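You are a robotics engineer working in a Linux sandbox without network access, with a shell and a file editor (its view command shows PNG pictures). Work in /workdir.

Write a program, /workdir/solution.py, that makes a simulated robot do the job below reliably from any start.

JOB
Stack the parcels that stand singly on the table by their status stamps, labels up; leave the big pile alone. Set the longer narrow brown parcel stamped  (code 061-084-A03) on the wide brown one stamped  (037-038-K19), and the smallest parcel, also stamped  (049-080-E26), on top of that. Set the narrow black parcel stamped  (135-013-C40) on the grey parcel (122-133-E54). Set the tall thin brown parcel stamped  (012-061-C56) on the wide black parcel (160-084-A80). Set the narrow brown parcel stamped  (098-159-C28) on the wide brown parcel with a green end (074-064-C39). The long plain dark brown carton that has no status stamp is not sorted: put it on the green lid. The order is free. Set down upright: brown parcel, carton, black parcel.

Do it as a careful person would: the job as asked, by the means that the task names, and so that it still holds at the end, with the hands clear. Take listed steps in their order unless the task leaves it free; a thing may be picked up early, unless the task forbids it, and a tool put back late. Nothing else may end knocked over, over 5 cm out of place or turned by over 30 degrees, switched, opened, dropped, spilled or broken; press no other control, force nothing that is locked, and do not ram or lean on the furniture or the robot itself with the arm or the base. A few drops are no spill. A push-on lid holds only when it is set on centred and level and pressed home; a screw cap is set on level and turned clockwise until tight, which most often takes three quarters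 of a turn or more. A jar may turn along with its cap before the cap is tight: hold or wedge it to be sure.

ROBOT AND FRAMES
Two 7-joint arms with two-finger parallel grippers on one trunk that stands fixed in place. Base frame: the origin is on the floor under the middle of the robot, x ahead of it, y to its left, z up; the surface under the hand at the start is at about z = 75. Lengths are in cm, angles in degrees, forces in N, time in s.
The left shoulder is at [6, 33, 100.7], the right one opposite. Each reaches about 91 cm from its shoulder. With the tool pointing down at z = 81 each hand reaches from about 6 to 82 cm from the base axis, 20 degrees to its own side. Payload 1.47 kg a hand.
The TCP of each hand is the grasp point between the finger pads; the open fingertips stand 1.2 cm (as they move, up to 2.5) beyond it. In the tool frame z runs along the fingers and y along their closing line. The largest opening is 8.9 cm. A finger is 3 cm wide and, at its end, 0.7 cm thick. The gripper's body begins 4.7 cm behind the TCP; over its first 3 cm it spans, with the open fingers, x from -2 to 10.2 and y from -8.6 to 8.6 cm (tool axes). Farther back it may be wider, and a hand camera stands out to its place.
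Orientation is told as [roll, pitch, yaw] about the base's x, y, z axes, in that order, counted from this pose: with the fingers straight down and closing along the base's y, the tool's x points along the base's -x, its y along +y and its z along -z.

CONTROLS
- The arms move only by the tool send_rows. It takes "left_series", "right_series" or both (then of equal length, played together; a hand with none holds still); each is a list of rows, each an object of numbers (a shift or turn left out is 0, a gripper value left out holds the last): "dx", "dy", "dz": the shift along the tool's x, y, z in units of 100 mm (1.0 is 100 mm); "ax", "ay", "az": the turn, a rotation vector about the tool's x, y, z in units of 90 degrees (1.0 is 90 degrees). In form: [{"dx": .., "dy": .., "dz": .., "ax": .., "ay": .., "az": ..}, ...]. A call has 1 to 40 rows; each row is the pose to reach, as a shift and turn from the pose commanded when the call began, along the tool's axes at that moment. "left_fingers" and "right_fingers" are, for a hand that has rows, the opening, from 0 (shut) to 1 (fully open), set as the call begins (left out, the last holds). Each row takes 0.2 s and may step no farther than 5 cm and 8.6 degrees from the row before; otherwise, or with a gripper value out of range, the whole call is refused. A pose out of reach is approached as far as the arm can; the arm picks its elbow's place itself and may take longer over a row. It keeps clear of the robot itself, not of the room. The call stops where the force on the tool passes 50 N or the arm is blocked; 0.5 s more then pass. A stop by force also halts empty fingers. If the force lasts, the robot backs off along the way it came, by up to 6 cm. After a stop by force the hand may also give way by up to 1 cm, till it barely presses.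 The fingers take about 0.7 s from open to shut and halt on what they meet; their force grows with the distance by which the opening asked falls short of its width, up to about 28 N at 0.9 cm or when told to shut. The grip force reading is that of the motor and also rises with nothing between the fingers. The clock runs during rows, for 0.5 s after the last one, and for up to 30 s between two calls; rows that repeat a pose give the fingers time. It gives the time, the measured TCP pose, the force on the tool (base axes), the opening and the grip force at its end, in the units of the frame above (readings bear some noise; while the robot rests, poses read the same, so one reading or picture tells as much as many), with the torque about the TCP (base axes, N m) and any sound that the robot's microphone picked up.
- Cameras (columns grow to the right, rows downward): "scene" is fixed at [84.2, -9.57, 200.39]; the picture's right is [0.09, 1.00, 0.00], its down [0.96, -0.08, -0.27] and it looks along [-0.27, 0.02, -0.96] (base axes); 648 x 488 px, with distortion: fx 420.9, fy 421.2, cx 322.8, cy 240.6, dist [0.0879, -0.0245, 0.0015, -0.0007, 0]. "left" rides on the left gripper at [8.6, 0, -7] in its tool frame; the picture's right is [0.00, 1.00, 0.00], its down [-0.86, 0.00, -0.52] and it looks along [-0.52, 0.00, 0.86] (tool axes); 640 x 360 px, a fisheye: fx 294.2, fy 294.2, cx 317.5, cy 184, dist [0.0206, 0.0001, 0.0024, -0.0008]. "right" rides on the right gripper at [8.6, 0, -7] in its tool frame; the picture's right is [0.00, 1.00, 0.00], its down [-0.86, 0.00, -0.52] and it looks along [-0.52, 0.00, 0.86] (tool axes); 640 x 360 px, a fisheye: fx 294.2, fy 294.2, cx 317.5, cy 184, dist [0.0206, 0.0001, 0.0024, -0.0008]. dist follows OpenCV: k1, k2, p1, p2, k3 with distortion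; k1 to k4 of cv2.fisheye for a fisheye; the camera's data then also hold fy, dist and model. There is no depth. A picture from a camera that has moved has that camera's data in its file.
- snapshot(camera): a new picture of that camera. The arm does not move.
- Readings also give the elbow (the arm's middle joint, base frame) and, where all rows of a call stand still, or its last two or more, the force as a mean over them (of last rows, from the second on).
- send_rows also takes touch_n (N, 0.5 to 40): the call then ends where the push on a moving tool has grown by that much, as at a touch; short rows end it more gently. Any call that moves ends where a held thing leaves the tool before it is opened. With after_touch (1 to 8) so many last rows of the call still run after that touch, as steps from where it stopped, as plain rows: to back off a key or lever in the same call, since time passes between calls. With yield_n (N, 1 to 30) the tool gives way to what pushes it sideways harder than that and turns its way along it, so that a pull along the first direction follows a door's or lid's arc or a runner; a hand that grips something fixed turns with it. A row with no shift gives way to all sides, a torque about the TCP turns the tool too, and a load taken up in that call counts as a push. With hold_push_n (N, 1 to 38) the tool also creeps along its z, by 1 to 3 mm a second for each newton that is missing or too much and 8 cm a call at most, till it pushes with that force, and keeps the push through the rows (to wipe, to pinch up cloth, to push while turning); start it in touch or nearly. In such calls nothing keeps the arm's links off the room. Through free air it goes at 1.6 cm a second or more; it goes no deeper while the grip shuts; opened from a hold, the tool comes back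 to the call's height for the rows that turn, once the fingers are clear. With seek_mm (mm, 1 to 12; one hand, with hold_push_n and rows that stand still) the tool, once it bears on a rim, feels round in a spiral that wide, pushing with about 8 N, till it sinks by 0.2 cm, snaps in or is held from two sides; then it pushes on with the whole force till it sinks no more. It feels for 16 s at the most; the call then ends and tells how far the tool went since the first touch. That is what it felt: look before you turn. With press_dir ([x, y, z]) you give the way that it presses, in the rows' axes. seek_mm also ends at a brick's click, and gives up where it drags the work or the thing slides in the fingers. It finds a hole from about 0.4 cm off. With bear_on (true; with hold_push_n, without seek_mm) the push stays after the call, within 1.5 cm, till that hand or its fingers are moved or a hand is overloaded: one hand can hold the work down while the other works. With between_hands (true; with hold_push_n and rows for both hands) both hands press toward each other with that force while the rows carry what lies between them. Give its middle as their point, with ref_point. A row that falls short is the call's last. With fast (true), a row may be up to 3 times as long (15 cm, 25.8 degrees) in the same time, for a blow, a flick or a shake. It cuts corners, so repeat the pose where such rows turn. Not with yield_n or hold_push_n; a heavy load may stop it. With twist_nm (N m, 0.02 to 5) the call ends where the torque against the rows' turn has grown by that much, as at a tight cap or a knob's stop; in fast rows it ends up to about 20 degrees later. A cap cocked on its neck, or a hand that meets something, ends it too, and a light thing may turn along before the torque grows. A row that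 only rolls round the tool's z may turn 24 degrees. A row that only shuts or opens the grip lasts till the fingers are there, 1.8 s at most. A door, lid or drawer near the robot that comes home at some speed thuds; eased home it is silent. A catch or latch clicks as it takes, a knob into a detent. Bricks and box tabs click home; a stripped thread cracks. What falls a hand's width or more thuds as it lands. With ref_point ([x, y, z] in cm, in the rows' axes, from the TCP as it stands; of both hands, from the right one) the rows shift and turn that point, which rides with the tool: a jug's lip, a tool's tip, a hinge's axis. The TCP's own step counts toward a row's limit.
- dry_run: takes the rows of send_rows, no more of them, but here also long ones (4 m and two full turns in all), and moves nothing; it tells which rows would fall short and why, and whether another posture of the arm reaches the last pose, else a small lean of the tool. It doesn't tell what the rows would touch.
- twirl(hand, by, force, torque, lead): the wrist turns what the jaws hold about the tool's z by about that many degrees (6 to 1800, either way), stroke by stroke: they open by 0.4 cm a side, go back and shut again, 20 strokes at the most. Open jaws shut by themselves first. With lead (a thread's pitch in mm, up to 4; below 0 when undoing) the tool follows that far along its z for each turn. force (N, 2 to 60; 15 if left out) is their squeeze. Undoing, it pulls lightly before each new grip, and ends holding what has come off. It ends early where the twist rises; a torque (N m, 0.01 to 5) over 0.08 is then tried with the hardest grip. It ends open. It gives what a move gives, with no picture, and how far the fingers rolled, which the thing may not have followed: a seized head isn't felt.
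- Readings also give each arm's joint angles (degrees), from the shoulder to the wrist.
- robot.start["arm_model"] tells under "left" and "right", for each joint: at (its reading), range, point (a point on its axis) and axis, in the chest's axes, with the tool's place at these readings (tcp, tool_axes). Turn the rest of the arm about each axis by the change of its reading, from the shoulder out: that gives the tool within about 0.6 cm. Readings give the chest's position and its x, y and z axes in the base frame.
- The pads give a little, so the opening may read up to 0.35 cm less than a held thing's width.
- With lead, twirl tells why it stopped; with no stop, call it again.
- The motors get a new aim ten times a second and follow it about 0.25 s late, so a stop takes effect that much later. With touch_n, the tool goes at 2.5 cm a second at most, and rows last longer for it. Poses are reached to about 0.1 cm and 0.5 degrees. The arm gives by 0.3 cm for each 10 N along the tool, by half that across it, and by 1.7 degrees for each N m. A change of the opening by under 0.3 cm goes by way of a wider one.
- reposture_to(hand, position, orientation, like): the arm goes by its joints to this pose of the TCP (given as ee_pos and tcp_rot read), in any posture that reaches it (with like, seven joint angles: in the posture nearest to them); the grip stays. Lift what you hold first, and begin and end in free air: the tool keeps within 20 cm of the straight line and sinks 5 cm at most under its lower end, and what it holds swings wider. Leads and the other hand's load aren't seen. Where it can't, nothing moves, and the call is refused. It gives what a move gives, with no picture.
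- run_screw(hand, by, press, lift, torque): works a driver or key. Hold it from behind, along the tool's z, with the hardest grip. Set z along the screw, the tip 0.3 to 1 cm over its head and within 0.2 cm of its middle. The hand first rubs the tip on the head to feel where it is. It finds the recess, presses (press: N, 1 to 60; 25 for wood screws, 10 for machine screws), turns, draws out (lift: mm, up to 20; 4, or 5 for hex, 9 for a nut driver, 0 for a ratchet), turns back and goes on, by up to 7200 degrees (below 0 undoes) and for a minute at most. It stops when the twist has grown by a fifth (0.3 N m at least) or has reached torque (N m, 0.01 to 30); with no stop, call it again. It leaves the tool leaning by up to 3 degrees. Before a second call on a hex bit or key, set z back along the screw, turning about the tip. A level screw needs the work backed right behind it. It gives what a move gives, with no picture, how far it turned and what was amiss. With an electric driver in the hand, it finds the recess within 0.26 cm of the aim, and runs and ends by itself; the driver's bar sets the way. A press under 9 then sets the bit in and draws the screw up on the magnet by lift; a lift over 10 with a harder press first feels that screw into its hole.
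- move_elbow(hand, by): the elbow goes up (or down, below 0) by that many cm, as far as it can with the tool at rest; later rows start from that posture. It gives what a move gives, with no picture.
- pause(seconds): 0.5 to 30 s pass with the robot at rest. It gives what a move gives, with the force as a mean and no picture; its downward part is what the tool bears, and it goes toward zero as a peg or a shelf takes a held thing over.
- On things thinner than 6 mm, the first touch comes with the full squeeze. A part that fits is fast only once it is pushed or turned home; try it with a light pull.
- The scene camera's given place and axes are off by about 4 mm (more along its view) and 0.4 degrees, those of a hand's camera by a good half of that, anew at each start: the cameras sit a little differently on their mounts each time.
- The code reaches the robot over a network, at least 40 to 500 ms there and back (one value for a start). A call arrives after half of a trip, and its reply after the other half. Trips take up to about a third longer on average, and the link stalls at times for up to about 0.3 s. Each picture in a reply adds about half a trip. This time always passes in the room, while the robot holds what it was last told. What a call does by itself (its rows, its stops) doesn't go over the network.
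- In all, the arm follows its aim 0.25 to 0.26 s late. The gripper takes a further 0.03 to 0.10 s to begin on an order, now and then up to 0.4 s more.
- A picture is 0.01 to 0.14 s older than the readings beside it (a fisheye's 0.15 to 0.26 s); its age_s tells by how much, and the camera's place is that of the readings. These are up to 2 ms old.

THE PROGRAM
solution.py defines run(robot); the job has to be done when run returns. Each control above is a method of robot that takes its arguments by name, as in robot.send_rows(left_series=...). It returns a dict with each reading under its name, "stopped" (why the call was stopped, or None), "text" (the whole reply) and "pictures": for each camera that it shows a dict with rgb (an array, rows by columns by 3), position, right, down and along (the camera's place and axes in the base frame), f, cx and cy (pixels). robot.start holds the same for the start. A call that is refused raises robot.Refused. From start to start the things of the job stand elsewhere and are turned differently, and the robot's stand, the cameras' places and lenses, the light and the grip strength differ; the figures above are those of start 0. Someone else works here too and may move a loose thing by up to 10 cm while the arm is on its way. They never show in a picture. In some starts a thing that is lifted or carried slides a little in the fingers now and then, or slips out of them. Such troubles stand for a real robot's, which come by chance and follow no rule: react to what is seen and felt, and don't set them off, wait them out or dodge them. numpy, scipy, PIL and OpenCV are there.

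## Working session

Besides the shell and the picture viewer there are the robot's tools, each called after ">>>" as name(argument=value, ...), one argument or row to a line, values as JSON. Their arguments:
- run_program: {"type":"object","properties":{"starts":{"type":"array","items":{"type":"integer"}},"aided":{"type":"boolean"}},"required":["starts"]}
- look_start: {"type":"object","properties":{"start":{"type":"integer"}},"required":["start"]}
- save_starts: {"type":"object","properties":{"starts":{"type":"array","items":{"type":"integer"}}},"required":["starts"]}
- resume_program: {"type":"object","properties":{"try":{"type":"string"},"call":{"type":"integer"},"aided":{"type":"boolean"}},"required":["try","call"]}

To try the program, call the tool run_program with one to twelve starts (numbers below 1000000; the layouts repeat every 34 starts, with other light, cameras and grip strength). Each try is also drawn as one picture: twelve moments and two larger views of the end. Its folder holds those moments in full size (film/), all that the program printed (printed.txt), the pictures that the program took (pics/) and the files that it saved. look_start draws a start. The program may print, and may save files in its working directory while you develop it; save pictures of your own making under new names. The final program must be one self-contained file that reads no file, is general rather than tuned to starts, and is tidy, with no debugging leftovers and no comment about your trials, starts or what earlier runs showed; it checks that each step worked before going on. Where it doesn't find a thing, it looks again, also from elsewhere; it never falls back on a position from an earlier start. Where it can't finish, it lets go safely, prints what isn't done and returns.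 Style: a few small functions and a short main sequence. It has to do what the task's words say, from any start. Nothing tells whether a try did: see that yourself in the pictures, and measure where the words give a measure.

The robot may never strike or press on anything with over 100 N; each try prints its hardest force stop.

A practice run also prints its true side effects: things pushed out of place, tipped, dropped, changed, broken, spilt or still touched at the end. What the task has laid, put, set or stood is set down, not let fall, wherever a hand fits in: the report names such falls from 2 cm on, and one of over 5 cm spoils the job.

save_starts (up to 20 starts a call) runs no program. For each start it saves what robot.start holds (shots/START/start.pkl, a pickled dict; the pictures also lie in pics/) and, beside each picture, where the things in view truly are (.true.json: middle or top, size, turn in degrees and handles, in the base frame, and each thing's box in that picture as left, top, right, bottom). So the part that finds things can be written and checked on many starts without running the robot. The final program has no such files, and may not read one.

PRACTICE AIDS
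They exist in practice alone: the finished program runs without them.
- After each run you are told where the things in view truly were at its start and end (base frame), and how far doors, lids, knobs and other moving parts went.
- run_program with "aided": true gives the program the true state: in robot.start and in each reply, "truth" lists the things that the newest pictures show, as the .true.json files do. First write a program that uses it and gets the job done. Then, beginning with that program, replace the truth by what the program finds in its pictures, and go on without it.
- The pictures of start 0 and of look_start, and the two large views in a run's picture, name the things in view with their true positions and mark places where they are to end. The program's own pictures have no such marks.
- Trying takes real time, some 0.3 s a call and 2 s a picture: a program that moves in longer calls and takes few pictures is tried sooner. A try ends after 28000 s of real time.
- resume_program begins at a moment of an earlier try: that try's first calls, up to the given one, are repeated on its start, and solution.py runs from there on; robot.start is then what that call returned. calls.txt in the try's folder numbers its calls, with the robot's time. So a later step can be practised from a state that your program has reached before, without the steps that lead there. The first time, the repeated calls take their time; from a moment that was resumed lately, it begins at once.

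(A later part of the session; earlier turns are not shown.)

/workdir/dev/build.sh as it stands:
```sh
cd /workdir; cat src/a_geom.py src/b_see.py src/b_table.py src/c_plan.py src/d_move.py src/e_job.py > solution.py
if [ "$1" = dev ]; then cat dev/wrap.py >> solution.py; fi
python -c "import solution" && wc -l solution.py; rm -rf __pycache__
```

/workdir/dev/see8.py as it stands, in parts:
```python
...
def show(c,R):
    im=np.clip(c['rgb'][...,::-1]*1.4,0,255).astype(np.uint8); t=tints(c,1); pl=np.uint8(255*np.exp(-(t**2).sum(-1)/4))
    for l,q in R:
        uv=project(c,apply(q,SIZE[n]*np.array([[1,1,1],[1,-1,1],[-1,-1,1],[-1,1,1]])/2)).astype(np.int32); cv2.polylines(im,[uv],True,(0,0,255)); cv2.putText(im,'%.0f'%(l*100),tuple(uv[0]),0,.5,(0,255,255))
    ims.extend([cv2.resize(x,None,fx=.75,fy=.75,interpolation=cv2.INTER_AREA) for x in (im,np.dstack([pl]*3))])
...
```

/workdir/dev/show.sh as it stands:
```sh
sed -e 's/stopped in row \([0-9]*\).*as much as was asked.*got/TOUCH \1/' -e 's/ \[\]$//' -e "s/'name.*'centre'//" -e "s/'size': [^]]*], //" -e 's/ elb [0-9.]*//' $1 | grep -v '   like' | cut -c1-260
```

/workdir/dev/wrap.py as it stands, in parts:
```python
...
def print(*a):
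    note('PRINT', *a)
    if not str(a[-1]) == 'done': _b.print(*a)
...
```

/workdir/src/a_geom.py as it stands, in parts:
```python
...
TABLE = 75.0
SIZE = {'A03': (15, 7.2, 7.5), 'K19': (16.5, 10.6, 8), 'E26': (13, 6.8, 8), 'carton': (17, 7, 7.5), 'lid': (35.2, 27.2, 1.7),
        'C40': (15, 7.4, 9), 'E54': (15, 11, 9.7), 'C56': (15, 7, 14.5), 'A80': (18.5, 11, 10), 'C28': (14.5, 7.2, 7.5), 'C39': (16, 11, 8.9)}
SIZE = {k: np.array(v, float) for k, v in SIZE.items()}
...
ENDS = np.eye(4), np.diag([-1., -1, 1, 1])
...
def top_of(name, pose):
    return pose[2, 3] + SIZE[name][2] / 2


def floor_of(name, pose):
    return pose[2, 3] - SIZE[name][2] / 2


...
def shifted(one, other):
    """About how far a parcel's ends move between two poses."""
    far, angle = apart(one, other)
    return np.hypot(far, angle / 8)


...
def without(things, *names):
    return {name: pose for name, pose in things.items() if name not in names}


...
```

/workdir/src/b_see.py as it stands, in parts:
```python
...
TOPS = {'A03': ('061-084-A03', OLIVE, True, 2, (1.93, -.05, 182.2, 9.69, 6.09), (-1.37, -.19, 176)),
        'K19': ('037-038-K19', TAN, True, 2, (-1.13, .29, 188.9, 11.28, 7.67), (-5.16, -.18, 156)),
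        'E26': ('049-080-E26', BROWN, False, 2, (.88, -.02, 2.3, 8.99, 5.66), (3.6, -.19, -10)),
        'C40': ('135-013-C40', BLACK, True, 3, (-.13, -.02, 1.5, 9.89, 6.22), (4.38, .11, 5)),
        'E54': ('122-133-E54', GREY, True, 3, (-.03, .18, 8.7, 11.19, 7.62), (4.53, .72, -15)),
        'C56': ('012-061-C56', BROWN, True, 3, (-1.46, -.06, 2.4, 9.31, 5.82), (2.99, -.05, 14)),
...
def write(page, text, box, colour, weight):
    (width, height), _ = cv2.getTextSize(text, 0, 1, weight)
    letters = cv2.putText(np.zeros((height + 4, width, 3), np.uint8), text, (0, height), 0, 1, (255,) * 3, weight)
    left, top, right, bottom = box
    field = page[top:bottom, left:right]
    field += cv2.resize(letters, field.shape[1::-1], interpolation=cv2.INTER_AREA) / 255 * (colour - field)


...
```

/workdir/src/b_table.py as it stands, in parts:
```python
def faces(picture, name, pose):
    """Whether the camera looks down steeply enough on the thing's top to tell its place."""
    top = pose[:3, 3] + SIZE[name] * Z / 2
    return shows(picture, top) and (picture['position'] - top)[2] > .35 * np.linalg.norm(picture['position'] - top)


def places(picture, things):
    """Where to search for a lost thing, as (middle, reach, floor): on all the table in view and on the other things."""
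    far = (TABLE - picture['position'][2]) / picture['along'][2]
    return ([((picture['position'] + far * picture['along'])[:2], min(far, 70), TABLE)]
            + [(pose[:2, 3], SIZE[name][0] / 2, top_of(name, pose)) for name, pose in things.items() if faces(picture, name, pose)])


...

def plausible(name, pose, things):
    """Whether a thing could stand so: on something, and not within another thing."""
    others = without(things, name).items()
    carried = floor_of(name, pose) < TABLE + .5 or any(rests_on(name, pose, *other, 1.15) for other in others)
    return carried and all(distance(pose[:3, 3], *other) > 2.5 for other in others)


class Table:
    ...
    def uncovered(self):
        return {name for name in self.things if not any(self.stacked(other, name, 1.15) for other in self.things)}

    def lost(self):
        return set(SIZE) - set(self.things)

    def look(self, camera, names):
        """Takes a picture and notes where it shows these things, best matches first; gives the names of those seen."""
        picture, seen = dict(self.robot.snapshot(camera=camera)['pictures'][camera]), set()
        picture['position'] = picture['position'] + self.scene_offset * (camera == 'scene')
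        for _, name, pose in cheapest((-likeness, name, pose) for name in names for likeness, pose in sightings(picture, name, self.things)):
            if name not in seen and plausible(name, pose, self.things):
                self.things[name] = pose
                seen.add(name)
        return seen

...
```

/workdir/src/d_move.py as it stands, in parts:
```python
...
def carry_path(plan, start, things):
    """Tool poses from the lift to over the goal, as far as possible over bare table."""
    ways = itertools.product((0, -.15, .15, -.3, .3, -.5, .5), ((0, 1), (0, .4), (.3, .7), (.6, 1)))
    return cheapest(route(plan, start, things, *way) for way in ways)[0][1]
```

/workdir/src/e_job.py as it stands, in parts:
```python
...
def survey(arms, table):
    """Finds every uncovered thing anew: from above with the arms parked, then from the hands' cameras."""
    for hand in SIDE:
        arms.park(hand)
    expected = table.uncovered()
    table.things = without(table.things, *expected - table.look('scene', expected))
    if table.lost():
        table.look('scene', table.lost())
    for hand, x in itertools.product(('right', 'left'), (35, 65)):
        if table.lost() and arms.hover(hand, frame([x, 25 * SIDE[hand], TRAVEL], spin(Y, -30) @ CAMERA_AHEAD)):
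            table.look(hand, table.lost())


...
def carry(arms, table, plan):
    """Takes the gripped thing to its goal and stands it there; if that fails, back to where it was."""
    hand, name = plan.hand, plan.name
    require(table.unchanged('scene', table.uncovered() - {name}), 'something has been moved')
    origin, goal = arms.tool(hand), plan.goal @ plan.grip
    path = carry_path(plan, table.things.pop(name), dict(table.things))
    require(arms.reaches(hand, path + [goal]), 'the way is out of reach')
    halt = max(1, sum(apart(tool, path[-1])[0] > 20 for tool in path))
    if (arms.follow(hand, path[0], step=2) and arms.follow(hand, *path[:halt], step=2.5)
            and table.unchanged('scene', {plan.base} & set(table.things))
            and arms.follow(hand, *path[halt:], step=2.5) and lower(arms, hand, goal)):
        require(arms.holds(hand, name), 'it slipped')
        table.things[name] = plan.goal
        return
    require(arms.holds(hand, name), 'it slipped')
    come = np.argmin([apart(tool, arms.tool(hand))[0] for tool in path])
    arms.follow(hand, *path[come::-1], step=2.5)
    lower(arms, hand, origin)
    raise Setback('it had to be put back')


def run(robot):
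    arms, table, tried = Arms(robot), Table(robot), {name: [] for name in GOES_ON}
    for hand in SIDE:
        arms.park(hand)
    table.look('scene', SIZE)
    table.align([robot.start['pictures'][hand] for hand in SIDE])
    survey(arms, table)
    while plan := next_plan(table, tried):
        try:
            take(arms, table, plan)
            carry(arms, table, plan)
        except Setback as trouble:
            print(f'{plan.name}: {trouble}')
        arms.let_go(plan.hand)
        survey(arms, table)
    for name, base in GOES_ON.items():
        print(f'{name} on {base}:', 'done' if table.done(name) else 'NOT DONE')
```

```bash
cd /workdir; bash dev/show.sh runs/009_start46/log.txt | sed -e 's/ F \[[^]]*\]//' -e 's/ q \[[^]]*\]//' | cut -c1-210 | head -150
```

```text
swing t4 l [17.4, 57.45, 115.74] err 0.05 0.2 gap 8.88 
swing t7 r [17.37, -57.45, 115.69] err 0.05 0.2 gap 8.89 
  look scene 21.0s A03:95/0.4 A80:95/0.2 C28:92/0.2 C39:89/0.3 C40:86/0.6 C56:91/0.4 E26:92/0.3 E54:92/0.7 K19:94/0.3 carton:-- lid:94/0.7
  look scene 0.6s A03:95/0.4 A80:95/0.2 C28:92/0.2 C39:89/0.4 C40:86/0.5 C56:91/0.4 E26:92/0.3 E54:92/0.7 K19:95/0.3 lid:94/0.7
  look scene 4.7s carton:62/0.9
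PLAN A03 K19 left cost 3.2 lean 24 [0. 0. 1.] from [48.6  0.2 78.8] to [79.6 13.9 86.8]
swing t39 l [48.62, 0.13, 112.04] err 0.11 0.2 gap 8.88 
follow t42 l [48.61, 0.4, 90.65] err 0.17 0.2 gap 8.88 
  look left 0.1s A03:93/0.2
follow t44 l [48.92, 0.16, 86.02] err 0.04 0.4 gap 8.88 
  look left 0.1s A03:86/0.2
follow t48 l [48.88, 0.16, 79.73] err 0.03 0.1 gap 8.88 
fingers t50 l [48.82, 0.17, 79.81] err 0.00 0.0 gap 7.2 
  look scene 1.2s A80:94/0.2 C28:92/0.2 C39:89/0.3 C40:83/0.5 C56:-- E26:92/0.3 E54:92/0.7 K19:94/0.3 carton:61/0.9 lid:94/0.7
follow t54 l [48.84, 0.16, 85.05] err 0.15 0.1 gap 7.2 
follow t56 l [66.8, -2.78, 91.29] err 0.11 0.3 gap 7.2 
  look scene 0.1s K19:93/0.3
follow t60 l [79.48, 13.8, 93.24] err 0.11 0.0 gap 7.2 
follow t68 l [79.58, 13.88, 87.83] err 2.63 0.3 gap 7.2 TOUCH 10
fingers t70 l [79.58, 13.88, 87.83] err 0.00 0.0 gap 8.84 
follow t73 l [75.51, 14.97, 112.03] err 0.28 0.1 gap 8.84 
swing t76 l [17.4, 57.43, 115.73] err 0.05 0.2 gap 8.84 
  look scene 1.2s A03:84/0.2 A80:95/0.2 C28:92/0.2 C39:89/0.4 C40:86/0.5 C56:91/0.4 E26:92/0.3 E54:92/0.7 carton:62/0.9 lid:94/0.7
PLAN E26 A03 left cost 2.9 lean 24 [-1.5  0.   1.2] from [33.9 22.6 79. ] to [79.5 13.7 94.5]
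swing t81 l [34.26, 23.95, 111.98] err 0.09 0.2 gap 8.84 
follow t83 l [34.34, 24.06, 91.2] err 0.05 0.2 gap 8.84 
  look left 0.0s E26:92/0.2
follow t85 l [34.26, 23.96, 86.48] err 0.07 0.4 gap 8.84 
  look left 0.0s E26:86/0.1
follow t89 l [34.3, 23.9, 80.2] err 0.06 0.4 gap 8.84 
fingers t91 l [34.31, 23.9, 80.23] err 0.00 0.0 gap 6.87 
  look scene 1.0s A03:84/0.2 A80:94/0.2 C28:-- C39:88/0.3 C40:84/0.5 C56:92/0.4 E54:92/0.7 carton:61/0.9 lid:94/0.7
follow t96 l [34.23, 23.86, 100.19] err 0.02 0.3 gap 6.87 
follow t101 l [60.61, -1.56, 96.9] err 0.48 0.8 gap 0.0 stopped in row 22 (left hand): the held thing left the tool; the commanded pose is now the measured one ['heard: thud']
PRINT E26: it slipped
fingers t103 l [60.62, -1.56, 96.91] err 0.00 0.0 gap 8.88 
follow t106 l [60.62, -1.51, 112.03] err 0.06 0.1 gap 8.88 
swing t109 l [17.35, 57.48, 115.7] err 0.06 0.1 gap 8.88 
  look scene 1.1s A03:84/0.2 A80:94/0.2 C28:92/0.2 C39:89/0.4 C40:86/0.5 C56:91/0.4 E54:92/0.7 carton:63/0.9 lid:94/0.7
  look scene 3.2s E26:92/0.4
PLAN E26 A03 left cost 0.8 lean 24 [0.  0.  1.2] from [55.4 -4.8 79. ] to [79.5 13.7 94.5]
swing t117 l [55.38, -4.96, 111.96] err 0.12 0.3 gap 8.88 
follow t119 l [55.4, -4.91, 91.19] err 0.06 0.1 gap 8.88 
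  look left 0.1s E26:93/0.1
follow t121 l [55.68, -4.87, 86.45] err 0.07 0.3 gap 8.88 
  look left 0.1s E26:88/0.1
follow t125 l [55.76, -4.93, 80.28] err 0.09 0.3 gap 8.88 
fingers t127 l [55.77, -4.93, 80.33] err 0.00 0.0 gap 6.81 
  look scene 1.3s A03:84/0.2 A80:92/0.2 C28:92/0.2 C39:89/0.3 C40:83/0.5 C56:74/0.4 E54:92/0.7 carton:63/0.9 lid:94/0.7
follow t131 l [55.66, -4.85, 85.67] err 0.09 0.2 gap 6.81 
follow t134 l [67.33, -1.22, 92.51] err 0.97 1.4 gap 0.0 stopped in row 9 (left hand): the held thing left the tool; the commanded pose is now the measured one
PRINT E26: it slipped
fingers t136 l [67.28, -1.27, 92.41] err 0.00 0.0 gap 8.88 
follow t139 l [67.21, -1.26, 112.06] err 0.09 0.0 gap 8.88 
swing t142 l [17.36, 57.41, 115.71] err 0.08 0.3 gap 8.88 
  look scene 1.1s A03:84/0.2 A80:94/0.2 C28:92/0.2 C39:89/0.4 C40:86/0.5 C56:91/0.4 E54:92/0.7 carton:62/0.9 lid:94/0.7
  look scene 2.4s E26:91/51.9!ERR
PLAN E26 A03 left cost 2.8 lean -22 [1.5 0.  1.2] from [32.  36.3 86.5] to [79.5 13.7 94.5]
swing t148 l [33.52, 36.24, 112.04] err 0.04 0.1 gap 8.88 
follow t150 l [33.52, 36.25, 98.72] err 0.03 0.1 gap 8.88 
  look left 0.3s E26:--
PRINT E26: it is not where it was
follow t153 l [33.48, 36.24, 112.02] err 0.05 0.2 gap 8.88 
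swing t155 l [17.35, 57.55, 115.71] err 0.10 0.5 gap 8.88 
  look scene 1.1s A03:84/0.2 A80:94/0.2 C39:89/0.4 C40:86/0.5 C56:91/0.4 E26:90/51.9!ERR E54:92/0.7 carton:63/0.9 lid:94/0.7
PLAN E26 A03 left cost 4.1 lean -22 [0.  0.  2.7] from [32.  36.3 86.5] to [79.5 13.7 94.5]
swing t159 l [32.08, 36.32, 111.97] err 0.07 0.2 gap 8.88 
follow t161 l [31.87, 36.28, 100.21] err 0.16 0.1 gap 8.88 
  look left 0.3s E26:--
PRINT E26: it is not where it was
follow t163 l [31.91, 36.34, 112.06] err 0.09 0.2 gap 8.88 
swing t166 l [17.41, 57.52, 115.74] err 0.06 0.1 gap 8.88 
  look scene 1.1s A03:84/0.2 A80:94/0.2 C39:89/0.4 C40:86/0.5 C56:91/0.4 E26:90/51.9!ERR E54:92/0.7 carton:62/0.9 lid:94/0.7
PLAN E26 A03 left cost 4.5 lean -22 [-1.5  0.   1.2] from [32.  36.3 86.5] to [78.5 14.  94.5]
swing t169 l [30.55, 36.38, 112.02] err 0.05 0.4 gap 8.88 
follow t171 l [30.54, 36.48, 98.62] err 0.11 0.5 gap 8.88 
  look left 0.2s E26:--
PRINT E26: it is not where it was
follow t174 l [30.49, 36.34, 112.05] err 0.16 0.2 gap 8.88 
swing t176 l [17.38, 57.47, 115.71] err 0.03 0.0 gap 8.88 
  look scene 1.0s A03:84/0.2 A80:94/0.2 C39:89/0.4 C40:86/0.5 C56:91/0.4 E26:90/51.9!ERR E54:92/0.7 carton:62/0.9 lid:94/0.7
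PLAN E26 A03 left cost 2.8 lean -22 [1.5 0.  1.2] from [32.  36.3 86.5] to [79.5 13.7 94.5]
swing t181 l [33.5, 36.32, 111.99] err 0.09 0.2 gap 8.88 
follow t182 l [33.51, 36.14, 98.7] err 0.09 0.5 gap 8.88 
  look left 0.3s E26:--
PRINT E26: it is not where it was
follow t186 l [33.53, 35.99, 111.97] err 0.15 0.1 gap 8.88 
swing t188 l [17.3, 57.47, 115.68] err 0.11 0.2 gap 8.88 
  look scene 0.8s A03:84/0.2 A80:94/0.2 C39:89/0.4 C40:85/0.5 C56:91/0.4 E26:90/51.9!ERR E54:92/0.7 carton:63/0.9 lid:94/0.7
PLAN carton lid right cost 2.6 lean 24 [-1.5  0.   1. ] from [ 33.  -39.2  78.8] to [ 83.7 -28.   80.4]
swing t193 r [32.99, -40.7, 111.97] err 0.03 0.3 gap 8.89 
follow t195 r [33.06, -40.63, 90.73] err 0.10 0.3 gap 8.89 
  look right 0.4s carton:74/0.2
follow t198 r [33.32, -41.34, 85.99] err 0.10 0.2 gap 8.89 
  look right 0.5s carton:79/0.3
follow t202 r [33.4, -41.16, 79.71] err 0.03 0.2 gap 8.89 
fingers t204 r [33.44, -41.2, 79.79] err 0.00 0.0 gap 6.88 
  look scene 0.6s A03:84/0.2 A80:94/0.2 C39:89/0.4 C40:85/0.5 C56:91/0.4 E26:90/51.9!ERR E54:92/0.7 lid:94/0.7
follow t208 r [33.32, -41.18, 92.83] err 0.09 0.2 gap 6.88 
follow t212 r [62.89, -33.81, 94.9] err 0.20 0.3 gap 6.88 
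  look scene 0.3s lid:94/0.7
follow t216 r [82.63, -29.13, 86.89] err 0.08 0.2 gap 6.88 
follow t224 r [82.59, -29.07, 81.53] err 2.63 0.3 gap 6.84 TOUCH 10
fingers t226 r [82.67, -29.09, 81.5] err 0.00 0.0 gap 8.9 
follow t229 r [75.94, -28.68, 111.99] err 0.12 0.0 gap 8.9 
swing t232 r [17.32, -57.46, 115.69] err 0.09 0.2 gap 8.9 
  look scene 0.4s A03:84/0.2 A80:94/0.2 C39:89/0.4 C40:86/0.5 C56:91/0.4 E26:90/51.9!ERR E54:92/0.7 carton:81/0.7
PLAN C56 A80 left cost 0.0 lean 0 [0.  0.  3.8] from [30.3  8.2 82.2] to [50.7 15.9 92.2]
swing t236 l [30.35, 8.26, 111.97] err 0.04 0.2 gap 8.88 
follow t238 l [30.35, 8.26, 97.17] err 0.08 0.1 gap 8.88 
  look left 0.1s C56:91/0.1
follow t240 l [30.31, 7.91, 92.91] err 0.13 0.2 gap 8.88 
  look left 0.1s C56:86/0.2
follow t244 l [30.38, 8.09, 86.17] err 0.13 0.2 gap 8.88 
fingers t246 l [30.39, 8.05, 86.2] err 0.00 0.0 gap 7.01 
  look scene 0.4s A03:84/0.2 A80:94/0.2 C39:89/0.3 C40:83/0.5 E26:90/51.9!ERR E54:92/0.7 carton:82/0.7
follow t250 l [30.26, 8.0, 91.52] err 0.10 0.1 gap 7.01 
follow t252 l [39.77, 2.2, 91.97] err 0.40 0.3 gap 0.0 stopped in row 7 (left hand): the held thing left the tool; the commanded pose is now the measured one
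PRINT C56: it slipped
fingers t255 l [39.74, 2.18, 92.02] err 0.00 0.0 gap 8.9 
follow t257 l [39.75, 2.24, 112.0] err 0.06 0.1 gap 8.9 
swing t260 l [17.37, 57.48, 115.69] err 0.04 0.1 gap 8.9 
  look scene 0.4s A03:84/0.2 A80:94/0.2 C39:89/0.4 C40:86/0.5 E26:91/51.9!ERR E54:92/0.7 carton:81/0.7
  look scene 2.5s C56:94/0.3
PLAN C56 A80 left cost 0.0 lean 0 [0.  0.  3.8] from [37.4  3.3 82.2] to [50.7 15.9 92.2]
swing t268 l [37.35, 3.25, 111.97] err 0.06 0.0 gap 8.9 
follow t270 l [37.39, 3.37, 97.14] err 0.09 0.1 gap 8.9 
  look left 0.1s C56:91/0.2
follow t272 l [37.43, 2.97, 93.0] err 0.13 0.4 gap 8.9 
  look left 0.1s C56:86/0.2
follow t276 l [37.45, 3.25, 86.06] err 0.11 0.4 gap 8.9 
fingers t278 l [37.43, 3.28, 86.13] err 0.00 0.0 gap 7.05 
  look scene 0.4s A03:84/0.2 A80:94/0.2 C39:89/0.3 C40:83/0.5 E26:90/51.9!ERR E54:92/0.7 carton:81/0.7
follow t281 l [37.47, 3.08, 91.52] err 0.11 0.2 gap 7.05 
follow t282 l [39.09, 2.77, 91.62] err 0.03 0.1 gap 7.05 
  look scene 0.1s A80:94/0.2
follow t286 l [50.62, 16.01, 101.51] err 0.12 0.4 gap 7.05 
follow t294 l [50.68, 15.9, 96.12] err 2.52 0.4 gap 7.05 TOUCH 10
fingers t296 l [50.67, 15.91, 96.11] err 0.00 0.0 gap 8.9 
follow t298 l [50.65, 16.05, 111.99] err 0.14 0.1 gap 8.9 
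swing t301 l [17.4, 57.43, 115.72] err 0.05 0.1 gap 8.9 
  look scene 0.3s A03:84/0.2 C39:88/0.4 C40:86/0.5 C56:94/0.1 E26:90/51.9!ERR E54:92/0.7 carton:82/0.7
PLAN C40 E54 right cost 0.5 lean -11 [0.  0.  1.1] from [ 30.6 -16.8  79.5] to [ 48.4 -28.2  89.2]
swing t305 r [30.58, -16.8, 111.95] err 0.08 0.4 gap 8.9 
follow t308 r [30.65, -16.8, 91.57] err 0.06 0.5 gap 8.9 
  look right 0.1s C40:83/0.2
follow t309 r [31.08, -17.15, 87.54] err 0.12 0.3 gap 8.9 
  look right 0.3s C40:--
PRINT C40: it is not where it was
follow t313 r [30.94, -17.1, 112.14] err 0.20 0.1 gap 8.9 
```

View /workdir/runs/009_start46/film.png

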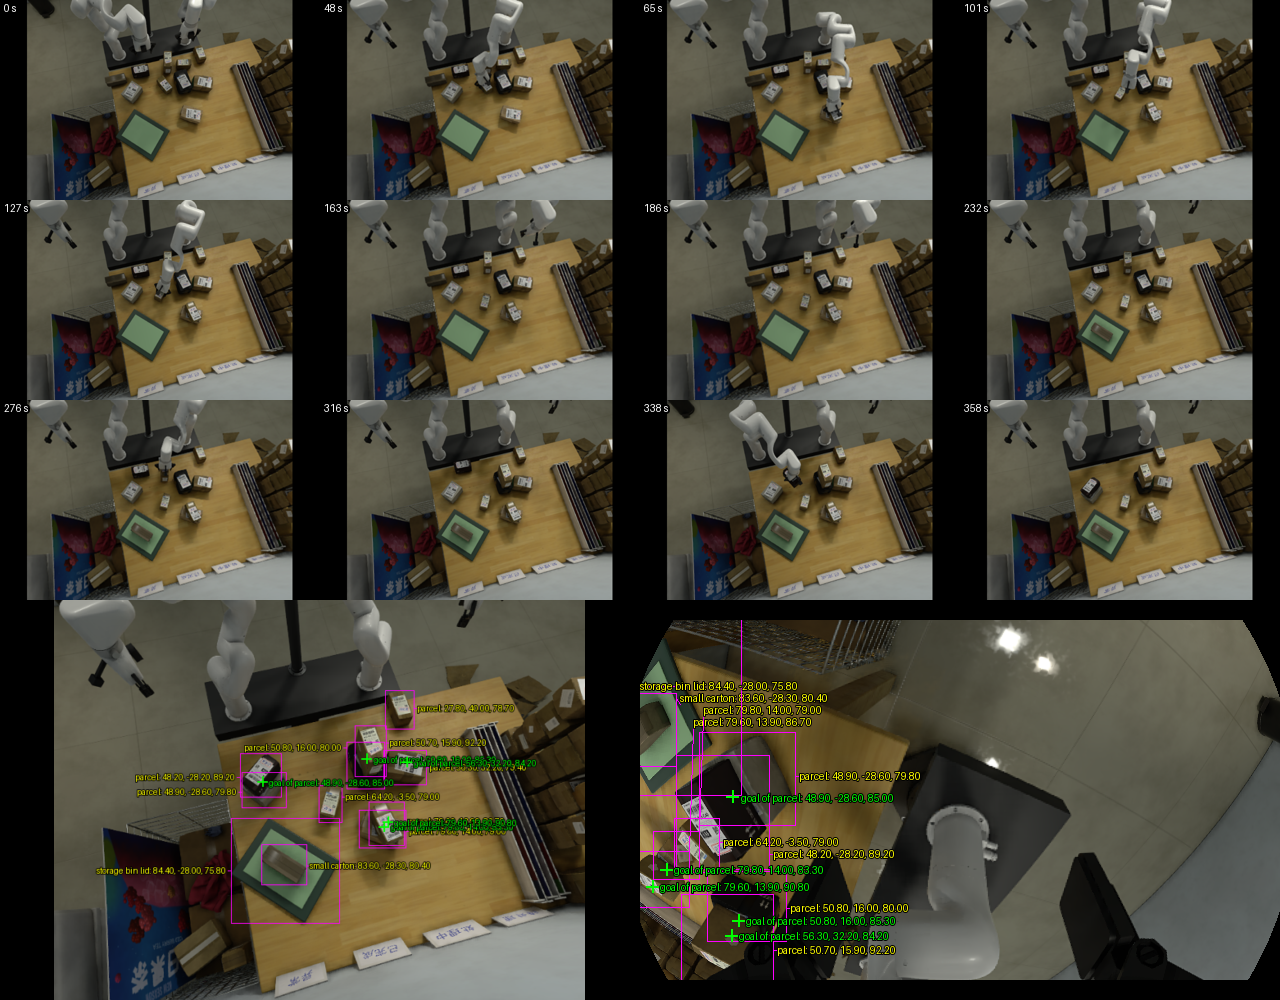

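```bash
cd /workdir; python - <<'EOF'
s=open('src/b_table.py').read()
a=s.index('def places'); b=s.index('def plausible')
s=s[:a]+'''def fit(picture, name, pose):
    return (fit_outline if name == 'carton' else fit_top)(picture, name, pose)


def places(picture, things):
    """Where to search for a lost thing, as (middle, reach, floor): the table in view and the tops that may be covered."""
    far = (TABLE - picture['position'][2]) / picture['along'][2]
    yield (picture['position'] + far * picture['along'])[:2], min(far, 70), TABLE
    for name, pose in things.items():
        if faces(picture, name, pose) and (name == 'lid' or fit(picture, name, pose)[0] < CLEAR):
            yield pose[:2, 3], SIZE[name][0] / 2, top_of(name, pose)


def sightings(picture, name, things):
    """Where the picture shows a thing, as (likeness, pose); a new place has to match better than the last one."""
    search, enough = (search_outline, .62) if name == 'carton' else (search_top, .75)
    last = things.get(name)
    if last is None:
        found, areas = [], places(picture, things)
    elif faces(picture, name, last):
        found = [fit(picture, name, last)]
        areas = [(last[:2, 3], 13, floor_of(name, last))] if found[0][0] < CLEAR else []
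    else:
        return
    for likeness, pose in found + [fit(picture, name, pose) for area in areas for pose in search(picture, name, *area)]:
        if last is not None and name not in TOPS and pose[:3, 0] @ last[:3, 0] < 0:
            pose = pose @ ENDS[1]
        if likeness > enough - .15 * (last is not None and shifted(pose, last) < 3):
            yield likeness, pose


'''+s[b:]
s="\n\nCLEAR = .8\n"+s
s=s.replace('''    def look(self, camera''','''    def forget(self, *names):
        self.things = without(self.things, *names)

    def look(self, camera''')
open('src/b_table.py','w').write(s)
s=open('src/e_job.py').read()
s=s.replace('''    expected = table.uncovered()
    table.things = without(table.things, *expected - table.look('scene', expected))
''','''    seen = table.look('scene', table.uncovered() | table.lost())
    table.forget(*table.uncovered() - seen)
''')
s=s.replace("carry_path(plan, table.things.pop(name), dict(table.things))","carry_path(plan, table.things[name], table.things)")
s=s.replace('''            print(f'{plan.name}: {trouble}')
''','''            print(f'{plan.name}: {trouble}')
            table.forget(plan.name)
''')
open('src/e_job.py','w').write(s)
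EOF
cat > dev/brief.sh <<'EOF'
# noteworthy lines of a run's log
for d in "$@"; do echo "== $d"; bash /workdir/dev/show.sh $d/log.txt | sed -e 's/ F \[[^]]*\]//' -e 's/ q \[[^]]*\]//' -e 's/the commanded pose is now the measured one//' | grep -E 'PRINT.*: [^d]|ERR|MOVED|TILT|DRY|FAIL|stopped|heard|Trace|Error' | sed -E 's/ [A-Za-z0-9]+:[0-9]+(\/[0-9.]+)?( |$)/ /g; s/ [A-Za-z0-9]+:[0-9]+(\/[0-9.]+)?( |$)/ /g' | cut -c1-200; done
EOF
bash dev/brief.sh runs/009_start47; grep -A8 "C40: it is not" runs/009_start46/log.txt | cut -c1-200; grep "look" runs/009_start47/log.txt | cut -c1-200; bash dev/build.sh dev
```

```text
== runs/009_start47
  look scene 20.7s C39:89/0.9 E54:93/1.0 carton:71/1.6!ERR 
follow t132 r [41.6, 18.12, 99.3] err 0.31 0.3 gap 0.0 stopped in row 12 (right hand): the held thing left the tool; 
PRINT E26: it slipped
  look right 0.5s carton:71(MOVED 4.7)/0.2
PRINT carton: it is not where it was
PRINT C40: it is not where it was
follow t313 r [30.94, -17.1, 112.14] err 0.20 0.1 F [0.4, 0.2, -1.1] gap 8.9 q [35, -28, 3, 117, -7, 98, -49]  []
swing t316 r [17.38, -57.5, 115.71] err 0.04 0.4 F [-0.2, 0.0, 0.0] gap 8.9 q [-67, -36, 1, 118, 1, 99, -1]  []
  look scene 0.6s A03:84/0.2 C39:88/0.4 C40:89(MOVED 5.6)/0.5 C56:94/0.1 E26:90/51.9!ERR E54:93/0.7 carton:81/0.7
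PLAN C40 E54 right cost 0.6 lean -11 [0.  0.  1.1] from [ 26.5 -13.7  79.5] to [ 48.4 -28.2  89.2]
swing t320 r [26.44, -13.71, 111.98] err 0.03 0.1 F [1.0, 0.5, -0.9] gap 8.9 q [42, -30, 5, 118, -4, 100, -40]  []
follow t323 r [26.54, -13.8, 91.58] err 0.11 0.1 F [0.3, -0.3, -0.2] gap 8.9 q [41, -27, 7, 150, -4, 66, -37]  []
  look right 0.3s C40:79/0.3
follow t325 r [26.75, -13.95, 87.48] err 0.06 0.4 F [-0.5, -0.3, -0.3] gap 8.9 q [41, -23, 7, 154, -6, 57, -37]  []
  look scene 20.7s A03:89/1.0 A80:89/0.9 C28:92/0.8 C39:89/0.9 C40:91/0.9 C56:93/0.8 E26:94/0.9 E54:93/1.0 K19:91/1.1 carton:71/1.6!ERR lid:96/1.1
  look scene 1.1s A03:89/0.3 A80:89/0.2 C28:92/0.1 C39:89/0.2 C40:91/0.2 C56:93/0.1 E26:94/0.1 E54:93/0.2 K19:91/0.4 carton:72/0.8 lid:96/0.3
  look right 0.1s A03:92/0.2
  look right 0.1s A03:85/0.1
  look scene 1.0s A80:89/0.2 C28:92/0.2 C39:89/0.2 C40:-- C56:93/0.1 E26:94/0.1 E54:92/0.2 K19:91/0.4 carton:79/0.7 lid:96/0.3
  look scene 0.0s
  look scene 1.2s A03:95/0.2 A80:89/0.2 C28:92/0.2 C39:89/0.2 C40:91/0.2 C56:93/0.1 E26:94/0.1 E54:93/0.2 K19:91/0.4 carton:71/0.8 lid:96/0.3
  look left 0.1s A03:89/0.2
  look left 0.0s A03:80/0.2
  look scene 1.1s A80:89/0.2 C28:92/0.2 C39:88/0.1 C40:-- C56:90/0.1 E26:94/0.1 E54:91/0.2 K19:91/0.4 carton:68/0.7 lid:96/0.3
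  look scene 0.1s K19:91/0.4
  look scene 1.1s A03:88/0.1 A80:89/0.2 C28:92/0.1 C39:89/0.1 C40:91/0.2 C56:93/0.1 E26:94/0.1 E54:93/0.2 carton:71/0.7 lid:96/0.3
  look right 0.1s E26:87/0.2
  look right 0.1s E26:82/0.2
  look scene 1.3s A03:88/0.1 A80:92/0.2 C28:66/0.2 C39:89/0.2 C40:90/0.2 C56:92/0.1 E54:93/0.2 carton:79/0.8 lid:96/0.3
  look scene 1.1s A03:88/0.1 A80:89/0.2 C28:92/0.2 C39:89/0.1 C40:91/0.2 C56:94/0.1 E54:93/0.2 carton:72/0.8 lid:96/0.3
  look scene 2.8s E26:93/0.1
  look left 0.1s E26:90/0.3
  look left 0.1s E26:86/0.4
  look scene 1.3s A03:88/0.1 A80:90/0.2 C28:62/0.1 C39:90/0.1 C40:91/0.2 C56:91/0.1 E54:93/0.2 carton:71/0.8 lid:96/0.3
  look scene 0.0s
  look scene 1.1s A03:88/0.1 A80:89/0.2 C28:92/0.1 C39:89/0.2 C40:91/0.2 C56:93/0.1 E26:93/0.1 E54:93/0.2 carton:72/0.8 lid:96/0.3
  look left 0.1s E26:91/0.2
  look left 0.1s E26:84/0.3
  look scene 1.1s A03:88/0.1 A80:90/0.2 C28:92/0.2 C39:89/0.1 C40:90/0.2 C56:91/0.1 E54:93/0.2 carton:71/0.7 lid:96/0.3
  look scene 0.1s A03:92/0.1
  look scene 1.1s A80:89/0.2 C28:92/0.2 C39:89/0.2 C40:91/0.2 C56:93/0.1 E26:88/0.2 E54:93/0.2 carton:71/0.7 lid:96/0.3
  look right 0.5s carton:73/0.6
  look right 0.5s carton:71(MOVED 4.7)/0.2
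  look scene 1.3s A80:89/0.2 C28:92/0.2 C39:89/0.1 C40:91/0.2 C56:93/0.1 E26:88/0.2 E54:93/0.2 carton:68/0.2 lid:96/0.3
  look right 0.4s carton:79/0.2
  look right 0.5s carton:76/0.5
  look scene 0.5s A80:89/0.2 C28:92/0.2 C39:89/0.2 C40:90/0.2 C56:93/0.1 E26:88/0.2 E54:92/0.2 lid:96/0.3
  look scene 0.0s
  look scene 1.0s A80:89/0.2 C28:92/0.1 C39:89/0.2 C40:91/0.2 C56:93/0.1 E26:88/0.2 E54:93/0.2 carton:69/0.3 lid:96/0.3
  look right 0.4s carton:74/0.2
  look right 0.5s carton:74/0.2
  look scene 0.7s A80:89/0.2 C28:92/0.1 C39:89/0.2 C40:-- C56:93/0.1 E26:88/0.2 E54:92/0.2 lid:97/0.3
  look scene 0.3s lid:93/0.3
  look scene 0.4s A80:89/0.2 C28:92/0.1 C39:89/0.1 C40:91/0.2 C56:93/0.1 E26:88/0.2 E54:93/0.2 carton:88/0.3
  look left 0.1s C28:85/0.3
  look left 0.4s C28:72/0.4
  look scene 0.4s A80:90/0.2 C39:90/0.1 C40:91/0.2 C56:91/0.1 E26:88/0.2 E54:93/0.2 carton:87/0.3
  look scene 0.1s C39:88/0.1
  look scene 0.4s A80:89/0.2 C28:86/0.3 C40:91/0.2 C56:93/0.1 E26:88/0.2 E54:93/0.2 carton:87/0.3
  look left 0.1s C56:85/0.3
  look left 0.3s C56:80/0.3
  look scene 0.3s A80:93/0.2 C28:85/0.3 C40:90/0.2 E26:88/0.2 E54:93/0.2 carton:88/0.3
  look scene 0.1s A80:93/0.2
  look scene 0.4s C28:86/0.3 C40:90/0.2 C56:90/0.1 E26:88/0.2 E54:93/0.2 carton:87/0.3
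  look right 0.1s C40:87/0.1
  look right 0.1s C40:82/0.1
  look scene 0.3s C28:86/0.3 C56:90/0.1 E26:88/0.2 E54:92/0.2 carton:87/0.3
  look scene 0.1s E54:93/0.2
  look scene 0.3s C28:86/0.3 C40:91/0.2 C56:90/0.1 E26:88/0.2 carton:87/0.3
890 solution.py
```

>>> run_program(
  starts=[46,48,49,50,51,52],
  aided=true,
)

```text
start 46: the program ran to its end; ended at 306 s after 127 calls; force stops 0; side effects: none; picture: runs/010_start46/film.png
truly, at the start (base frame, cm): parcel middle [48.9, 0.0, 78.7], turned 20.0 degrees; parcel middle [79.8, 14.0, 79.0], turned -124.0 degrees; parcel middle [33.9, 22.3, 79.0], turned -104.0 degrees; small carton middle [33.4, -40.0, 78.7], turned 90.0 degrees; storage bin lid middle [84.4, -28.0, 75.8], turned -46.0 degrees; parcel middle [30.9, -17.3, 79.5], turned -94.0 degrees; parcel middle [48.9, -28.6, 79.8], turned 130.0 degrees; parcel middle [30.4, 7.9, 82.2], turned -15.0 degrees; parcel middle [50.8, 16.0, 80.0], turned 0.0 degrees; parcel middle [27.8, 40.0, 78.7], turned 0.0 degrees; parcel middle [56.3, 32.2, 79.4], turned -113.0 degrees
truly, at the end (base frame, cm): parcel middle [79.7, 13.9, 86.7], turned -175.0 degrees; parcel middle [79.8, 14.0, 79.0], turned -124.0 degrees; parcel middle [79.6, 13.5, 94.5], turned 5.0 degrees; small carton middle [83.5, -28.3, 80.4], turned 43.0 degrees; storage bin lid middle [84.4, -28.0, 75.8], turned -46.0 degrees; parcel middle [48.2, -28.1, 89.2], turned 129.0 degrees; parcel middle [48.9, -28.6, 79.8], turned 130.0 degrees; parcel middle [50.8, 16.0, 92.2], turned -1.0 degrees; parcel middle [50.8, 16.0, 80.0], turned 0.0 degrees; parcel middle [56.7, 32.2, 87.6], turned 67.0 degrees; parcel middle [56.3, 32.2, 79.4], turned -113.0 degrees
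A03: it is not where it was

start 48: the program ran to its end; ended at 304 s after 138 calls; force stops 0; side effects: none; picture: runs/010_start48/film.png
truly, at the start (base frame, cm): parcel middle [57.8, 3.8, 78.7], turned -150.0 degrees; parcel middle [84.5, 16.0, 79.0], turned -96.0 degrees; parcel middle [32.4, 31.1, 79.0], turned -58.0 degrees; small carton middle [27.9, -38.0, 78.7], turned -179.0 degrees; storage bin lid middle [91.2, -31.3, 75.8], turned -40.0 degrees; parcel middle [34.9, -3.5, 79.5], turned -165.0 degrees; parcel middle [57.1, -16.3, 79.8], turned 9.0 degrees; parcel middle [35.1, 11.6, 82.2], turned -73.0 degrees; parcel middle [62.8, 23.3, 80.0], turned -159.0 degrees; parcel middle [36.4, 50.0, 78.7], turned 88.0 degrees; parcel middle [60.0, 38.7, 79.4], turned 0.0 degrees
truly, at the end (base frame, cm): parcel middle [84.3, 15.8, 86.7], turned 168.0 degrees; parcel middle [84.5, 16.0, 79.0], turned -96.0 degrees; parcel middle [84.0, 15.4, 94.5], turned 168.0 degrees; small carton middle [87.6, -31.7, 80.4], turned -169.0 degrees; storage bin lid middle [91.2, -31.3, 75.8], turned -40.0 degrees; parcel middle [56.8, -16.4, 89.2], turned -172.0 degrees; parcel middle [57.1, -16.3, 79.8], turned 9.0 degrees; parcel middle [62.9, 23.1, 92.2], turned 21.0 degrees; parcel middle [62.8, 23.3, 80.0], turned -159.0 degrees; parcel middle [60.0, 38.7, 87.6], turned 1.0 degrees; parcel middle [60.0, 38.7, 79.4], turned 0.0 degrees

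start 49: the program ran to its end; ended at 317 s after 143 calls; force stops 0; side effects: none; picture: runs/010_start49/film.png
truly, at the start (base frame, cm): parcel middle [58.3, -3.3, 78.7], turned -128.0 degrees; parcel middle [89.4, 15.3, 79.0], turned 131.0 degrees; parcel middle [37.0, 25.8, 79.0], turned 0.0 degrees; small carton middle [45.7, -44.8, 78.7], turned -129.0 degrees; storage bin lid middle [91.3, -19.4, 75.8], turned 101.0 degrees; parcel middle [41.9, -13.6, 79.5], turned 96.0 degrees; parcel middle [55.4, -23.9, 79.8], turned -106.0 degrees; parcel middle [44.5, 12.9, 82.2], turned 85.0 degrees; parcel middle [66.2, 18.5, 80.0], turned -131.0 degrees; parcel middle [41.9, 40.8, 78.7], turned 9.0 degrees; parcel middle [60.0, 37.8, 79.4], turned 0.0 degrees
truly, at the end (base frame, cm): parcel middle [88.2, 15.7, 86.7], turned 168.0 degrees; parcel middle [89.4, 15.3, 79.0], turned 131.0 degrees; parcel middle [87.7, 15.6, 94.5], turned -12.0 degrees; small carton middle [88.4, -19.5, 80.4], turned -169.0 degrees; storage bin lid middle [91.3, -19.4, 75.8], turned 101.0 degrees; parcel middle [55.6, -23.4, 89.2], turned 74.0 degrees; parcel middle [55.4, -23.9, 79.8], turned -106.0 degrees; parcel middle [65.7, 18.3, 92.2], turned -130.0 degrees; parcel middle [66.2, 18.5, 80.0], turned -131.0 degrees; parcel middle [59.6, 37.6, 87.6], turned 1.0 degrees; parcel middle [60.0, 37.8, 79.4], turned 0.0 degrees

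start 50: the program ran to its end; ended at 335 s after 142 calls; force stops 0; side effects: none; picture: runs/010_start50/film.png
truly, at the start (base frame, cm): parcel middle [49.1, -10.6, 78.7], turned -71.0 degrees; parcel middle [83.6, 4.0, 79.0], turned -119.0 degrees; parcel middle [43.6, 19.1, 79.0], turned -164.0 degrees; small carton middle [33.5, -34.5, 78.7], turned 41.0 degrees; storage bin lid middle [87.4, -23.4, 75.8], turned -90.0 degrees; parcel middle [29.0, -15.9, 79.5], turned -41.0 degrees; parcel middle [53.0, -33.0, 79.8], turned -153.0 degrees; parcel middle [31.4, 1.9, 82.2], turned -90.0 degrees; parcel middle [63.7, 7.4, 80.0], turned -2.0 degrees; parcel middle [40.0, 36.3, 78.7], turned 66.0 degrees; parcel middle [63.5, 27.5, 79.4], turned -138.0 degrees
truly, at the end (base frame, cm): parcel middle [83.3, 4.0, 86.7], turned -20.0 degrees; parcel middle [83.6, 4.0, 79.0], turned -119.0 degrees; parcel middle [82.9, 3.9, 94.5], turned 160.0 degrees; small carton middle [87.1, -23.5, 80.4], turned -180.0 degrees; storage bin lid middle [87.4, -23.4, 75.8], turned -90.0 degrees; parcel middle [52.6, -33.2, 89.2], turned 27.0 degrees; parcel middle [53.0, -33.0, 79.8], turned -153.0 degrees; parcel middle [63.2, 7.2, 92.2], turned -2.0 degrees; parcel middle [63.7, 7.4, 80.0], turned -2.0 degrees; parcel middle [63.3, 27.2, 87.6], turned 42.0 degrees; parcel middle [63.5, 27.5, 79.4], turned -138.0 degrees
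carton: it slipped
carton: it is not where it was

start 51: the program ran to its end; ended at 272 s after 117 calls; force stops 0; side effects: none; picture: runs/010_start51/film.png
truly, at the start (base frame, cm): parcel middle [57.0, -18.6, 78.7], turned 0.0 degrees; parcel middle [79.0, -2.6, 79.0], turned -90.0 degrees; parcel middle [34.5, 11.7, 79.0], turned -8.0 degrees; small carton middle [27.8, -39.6, 78.7], turned -53.0 degrees; storage bin lid middle [90.3, -33.6, 75.8], turned 14.0 degrees; parcel middle [27.7, -22.9, 79.5], turned 171.0 degrees; parcel middle [55.9, -45.2, 79.8], turned -171.0 degrees; parcel middle [41.5, -7.0, 82.2], turned 61.0 degrees; parcel middle [60.0, 0.4, 80.0], turned 0.0 degrees; parcel middle [47.6, 25.6, 78.7], turned -119.0 degrees; parcel middle [65.9, 22.6, 79.4], turned 52.0 degrees
truly, at the end (base frame, cm): parcel middle [78.4, -2.7, 86.7], turned 53.0 degrees; parcel middle [79.0, -2.6, 79.0], turned -90.0 degrees; parcel middle [78.0, -2.7, 94.5], turned 54.0 degrees; small carton middle [89.7, -33.6, 80.4], turned -180.0 degrees; storage bin lid middle [90.3, -33.6, 75.8], turned 14.0 degrees; parcel middle [55.4, -45.2, 89.2], turned -171.0 degrees; parcel middle [55.9, -45.2, 79.8], turned -171.0 degrees; parcel middle [59.3, 0.1, 92.2], turned 0.0 degrees; parcel middle [60.0, 0.4, 80.0], turned 0.0 degrees; parcel middle [65.7, 22.8, 87.6], turned -128.0 degrees; parcel middle [65.9, 22.6, 79.4], turned 52.0 degrees

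start 52: the program ran to its end; ended at 264 s after 118 calls; force stops 0; side effects: none; picture: runs/010_start52/film.png
truly, at the start (base frame, cm): parcel middle [61.3, -10.6, 78.7], turned 148.0 degrees; parcel middle [84.3, 1.2, 79.0], turned -106.0 degrees; parcel middle [30.3, 9.9, 79.0], turned 17.0 degrees; small carton middle [36.6, -45.7, 78.7], turned 83.0 degrees; storage bin lid middle [94.1, -36.2, 75.8], turned 103.0 degrees; parcel middle [32.9, -15.0, 79.5], turned 44.0 degrees; parcel middle [60.0, -29.2, 79.8], turned -9.0 degrees; parcel middle [40.4, -1.0, 82.2], turned 0.0 degrees; parcel middle [63.4, 6.0, 80.0], turned 0.0 degrees; parcel middle [45.4, 32.2, 78.7], turned 77.0 degrees; parcel middle [64.0, 24.3, 79.4], turned 176.0 degrees
truly, at the end (base frame, cm): parcel middle [84.3, 1.6, 86.7], turned -157.0 degrees; parcel middle [84.3, 1.2, 79.0], turned -106.0 degrees; parcel middle [84.2, 1.6, 94.5], turned 24.0 degrees; small carton middle [91.5, -35.8, 80.4], turned -167.0 degrees; storage bin lid middle [94.1, -36.2, 75.8], turned 103.0 degrees; parcel middle [60.1, -29.3, 89.2], turned -9.0 degrees; parcel middle [60.0, -29.2, 79.8], turned -9.0 degrees; parcel middle [63.3, 6.0, 92.2], turned 0.0 degrees; parcel middle [63.4, 6.0, 80.0], turned 0.0 degrees; parcel middle [64.1, 24.2, 87.6], turned -4.0 degrees; parcel middle [64.0, 24.3, 79.4], turned 176.0 degrees
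```

```bash
cd /workdir; bash dev/brief.sh runs/010_*; grep -h PLAN runs/010_*/log.txt | cut -c1-120 | awk '$6>3.5'
```

```text
== runs/010_start46
  look left 0.4s A03:88(MOVED 6.0)/0.2
PRINT A03: it is not where it was
== runs/010_start48
== runs/010_start49
  look scene 19.0s C39:88/1.1 C40:86/1.4!ERR E54:92/1.4!ERR carton:-- lid:95/1.5!ERR
== runs/010_start50
follow t142 r [67.72, -13.73, 87.53] err 0.59 1.0 gap 0.0 stopped in row 22 (right hand): the held thing left the tool;  ['heard: thud']
PRINT carton: it slipped
  look right 0.5s carton:71(MOVED 6.6)/0.4
PRINT carton: it is not where it was
== runs/010_start51
== runs/010_start52
PLAN A03 K19 left cost 4.0 lean 24 [0. 0. 1.] from [43.6 -3.  78.8] to [79.6 13.9 86.8]
PLAN A03 K19 left cost 4.6 lean 33 [0.  0.  1.5] from [57.7  3.5 78.8] to [84.3 15.7 86.8]
PLAN E26 A03 left cost 4.1 lean 33 [-1.5  0.   1.8] from [32.3 31.1 79. ] to [84.2 15.4 94.5]
PLAN carton None right cost 8.3 lean -22 [0. 0. 1.] from [ 27.3 -37.9  78.8] to [ 55.  -35.   78.8]
PLAN A03 K19 left cost 6.6 lean 40 [0. 0. 2.] from [58.4 -3.3 78.8] to [88.2 15.6 86.8]
PLAN E26 None right cost 7.1 lean 0 [0.  0.  0.6] from [36.9 25.7 79. ] to [60. -5. 79.]
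PLAN A03 K19 left cost 5.4 lean 33 [-1.5  0.   1.5] from [ 48.9 -10.7  78.8] to [83.3  4.  86.8]
PLAN E26 A03 left cost 4.0 lean 33 [1.5 0.  1.8] from [43.4 19.1 79. ] to [83.1  3.9 94.5]
PLAN A03 K19 right cost 3.7 lean 33 [0.  0.  1.5] from [ 56.7 -18.6  78.8] to [78.5 -2.6 86.8]
PLAN carton lid right cost 5.2 lean 33 [-1.5  0.   1.5] from [ 27.4 -39.4  78.8] to [ 89.8 -33.7  80.4]
PLAN A03 K19 right cost 8.6 lean 40 [1.5 0.  2.4] from [ 61.2 -10.7  78.8] to [84.2  1.5 86.8]
PLAN E26 A03 right cost 4.0 lean 40 [-1.5  0.   2.3] from [30.1  9.8 79. ] to [84.3  1.6 94.5]
PLAN carton lid right cost 5.0 lean 40 [1.5 0.  2. ] from [ 36.7 -45.9  78.8] to [ 91.2 -35.9  80.4]
```

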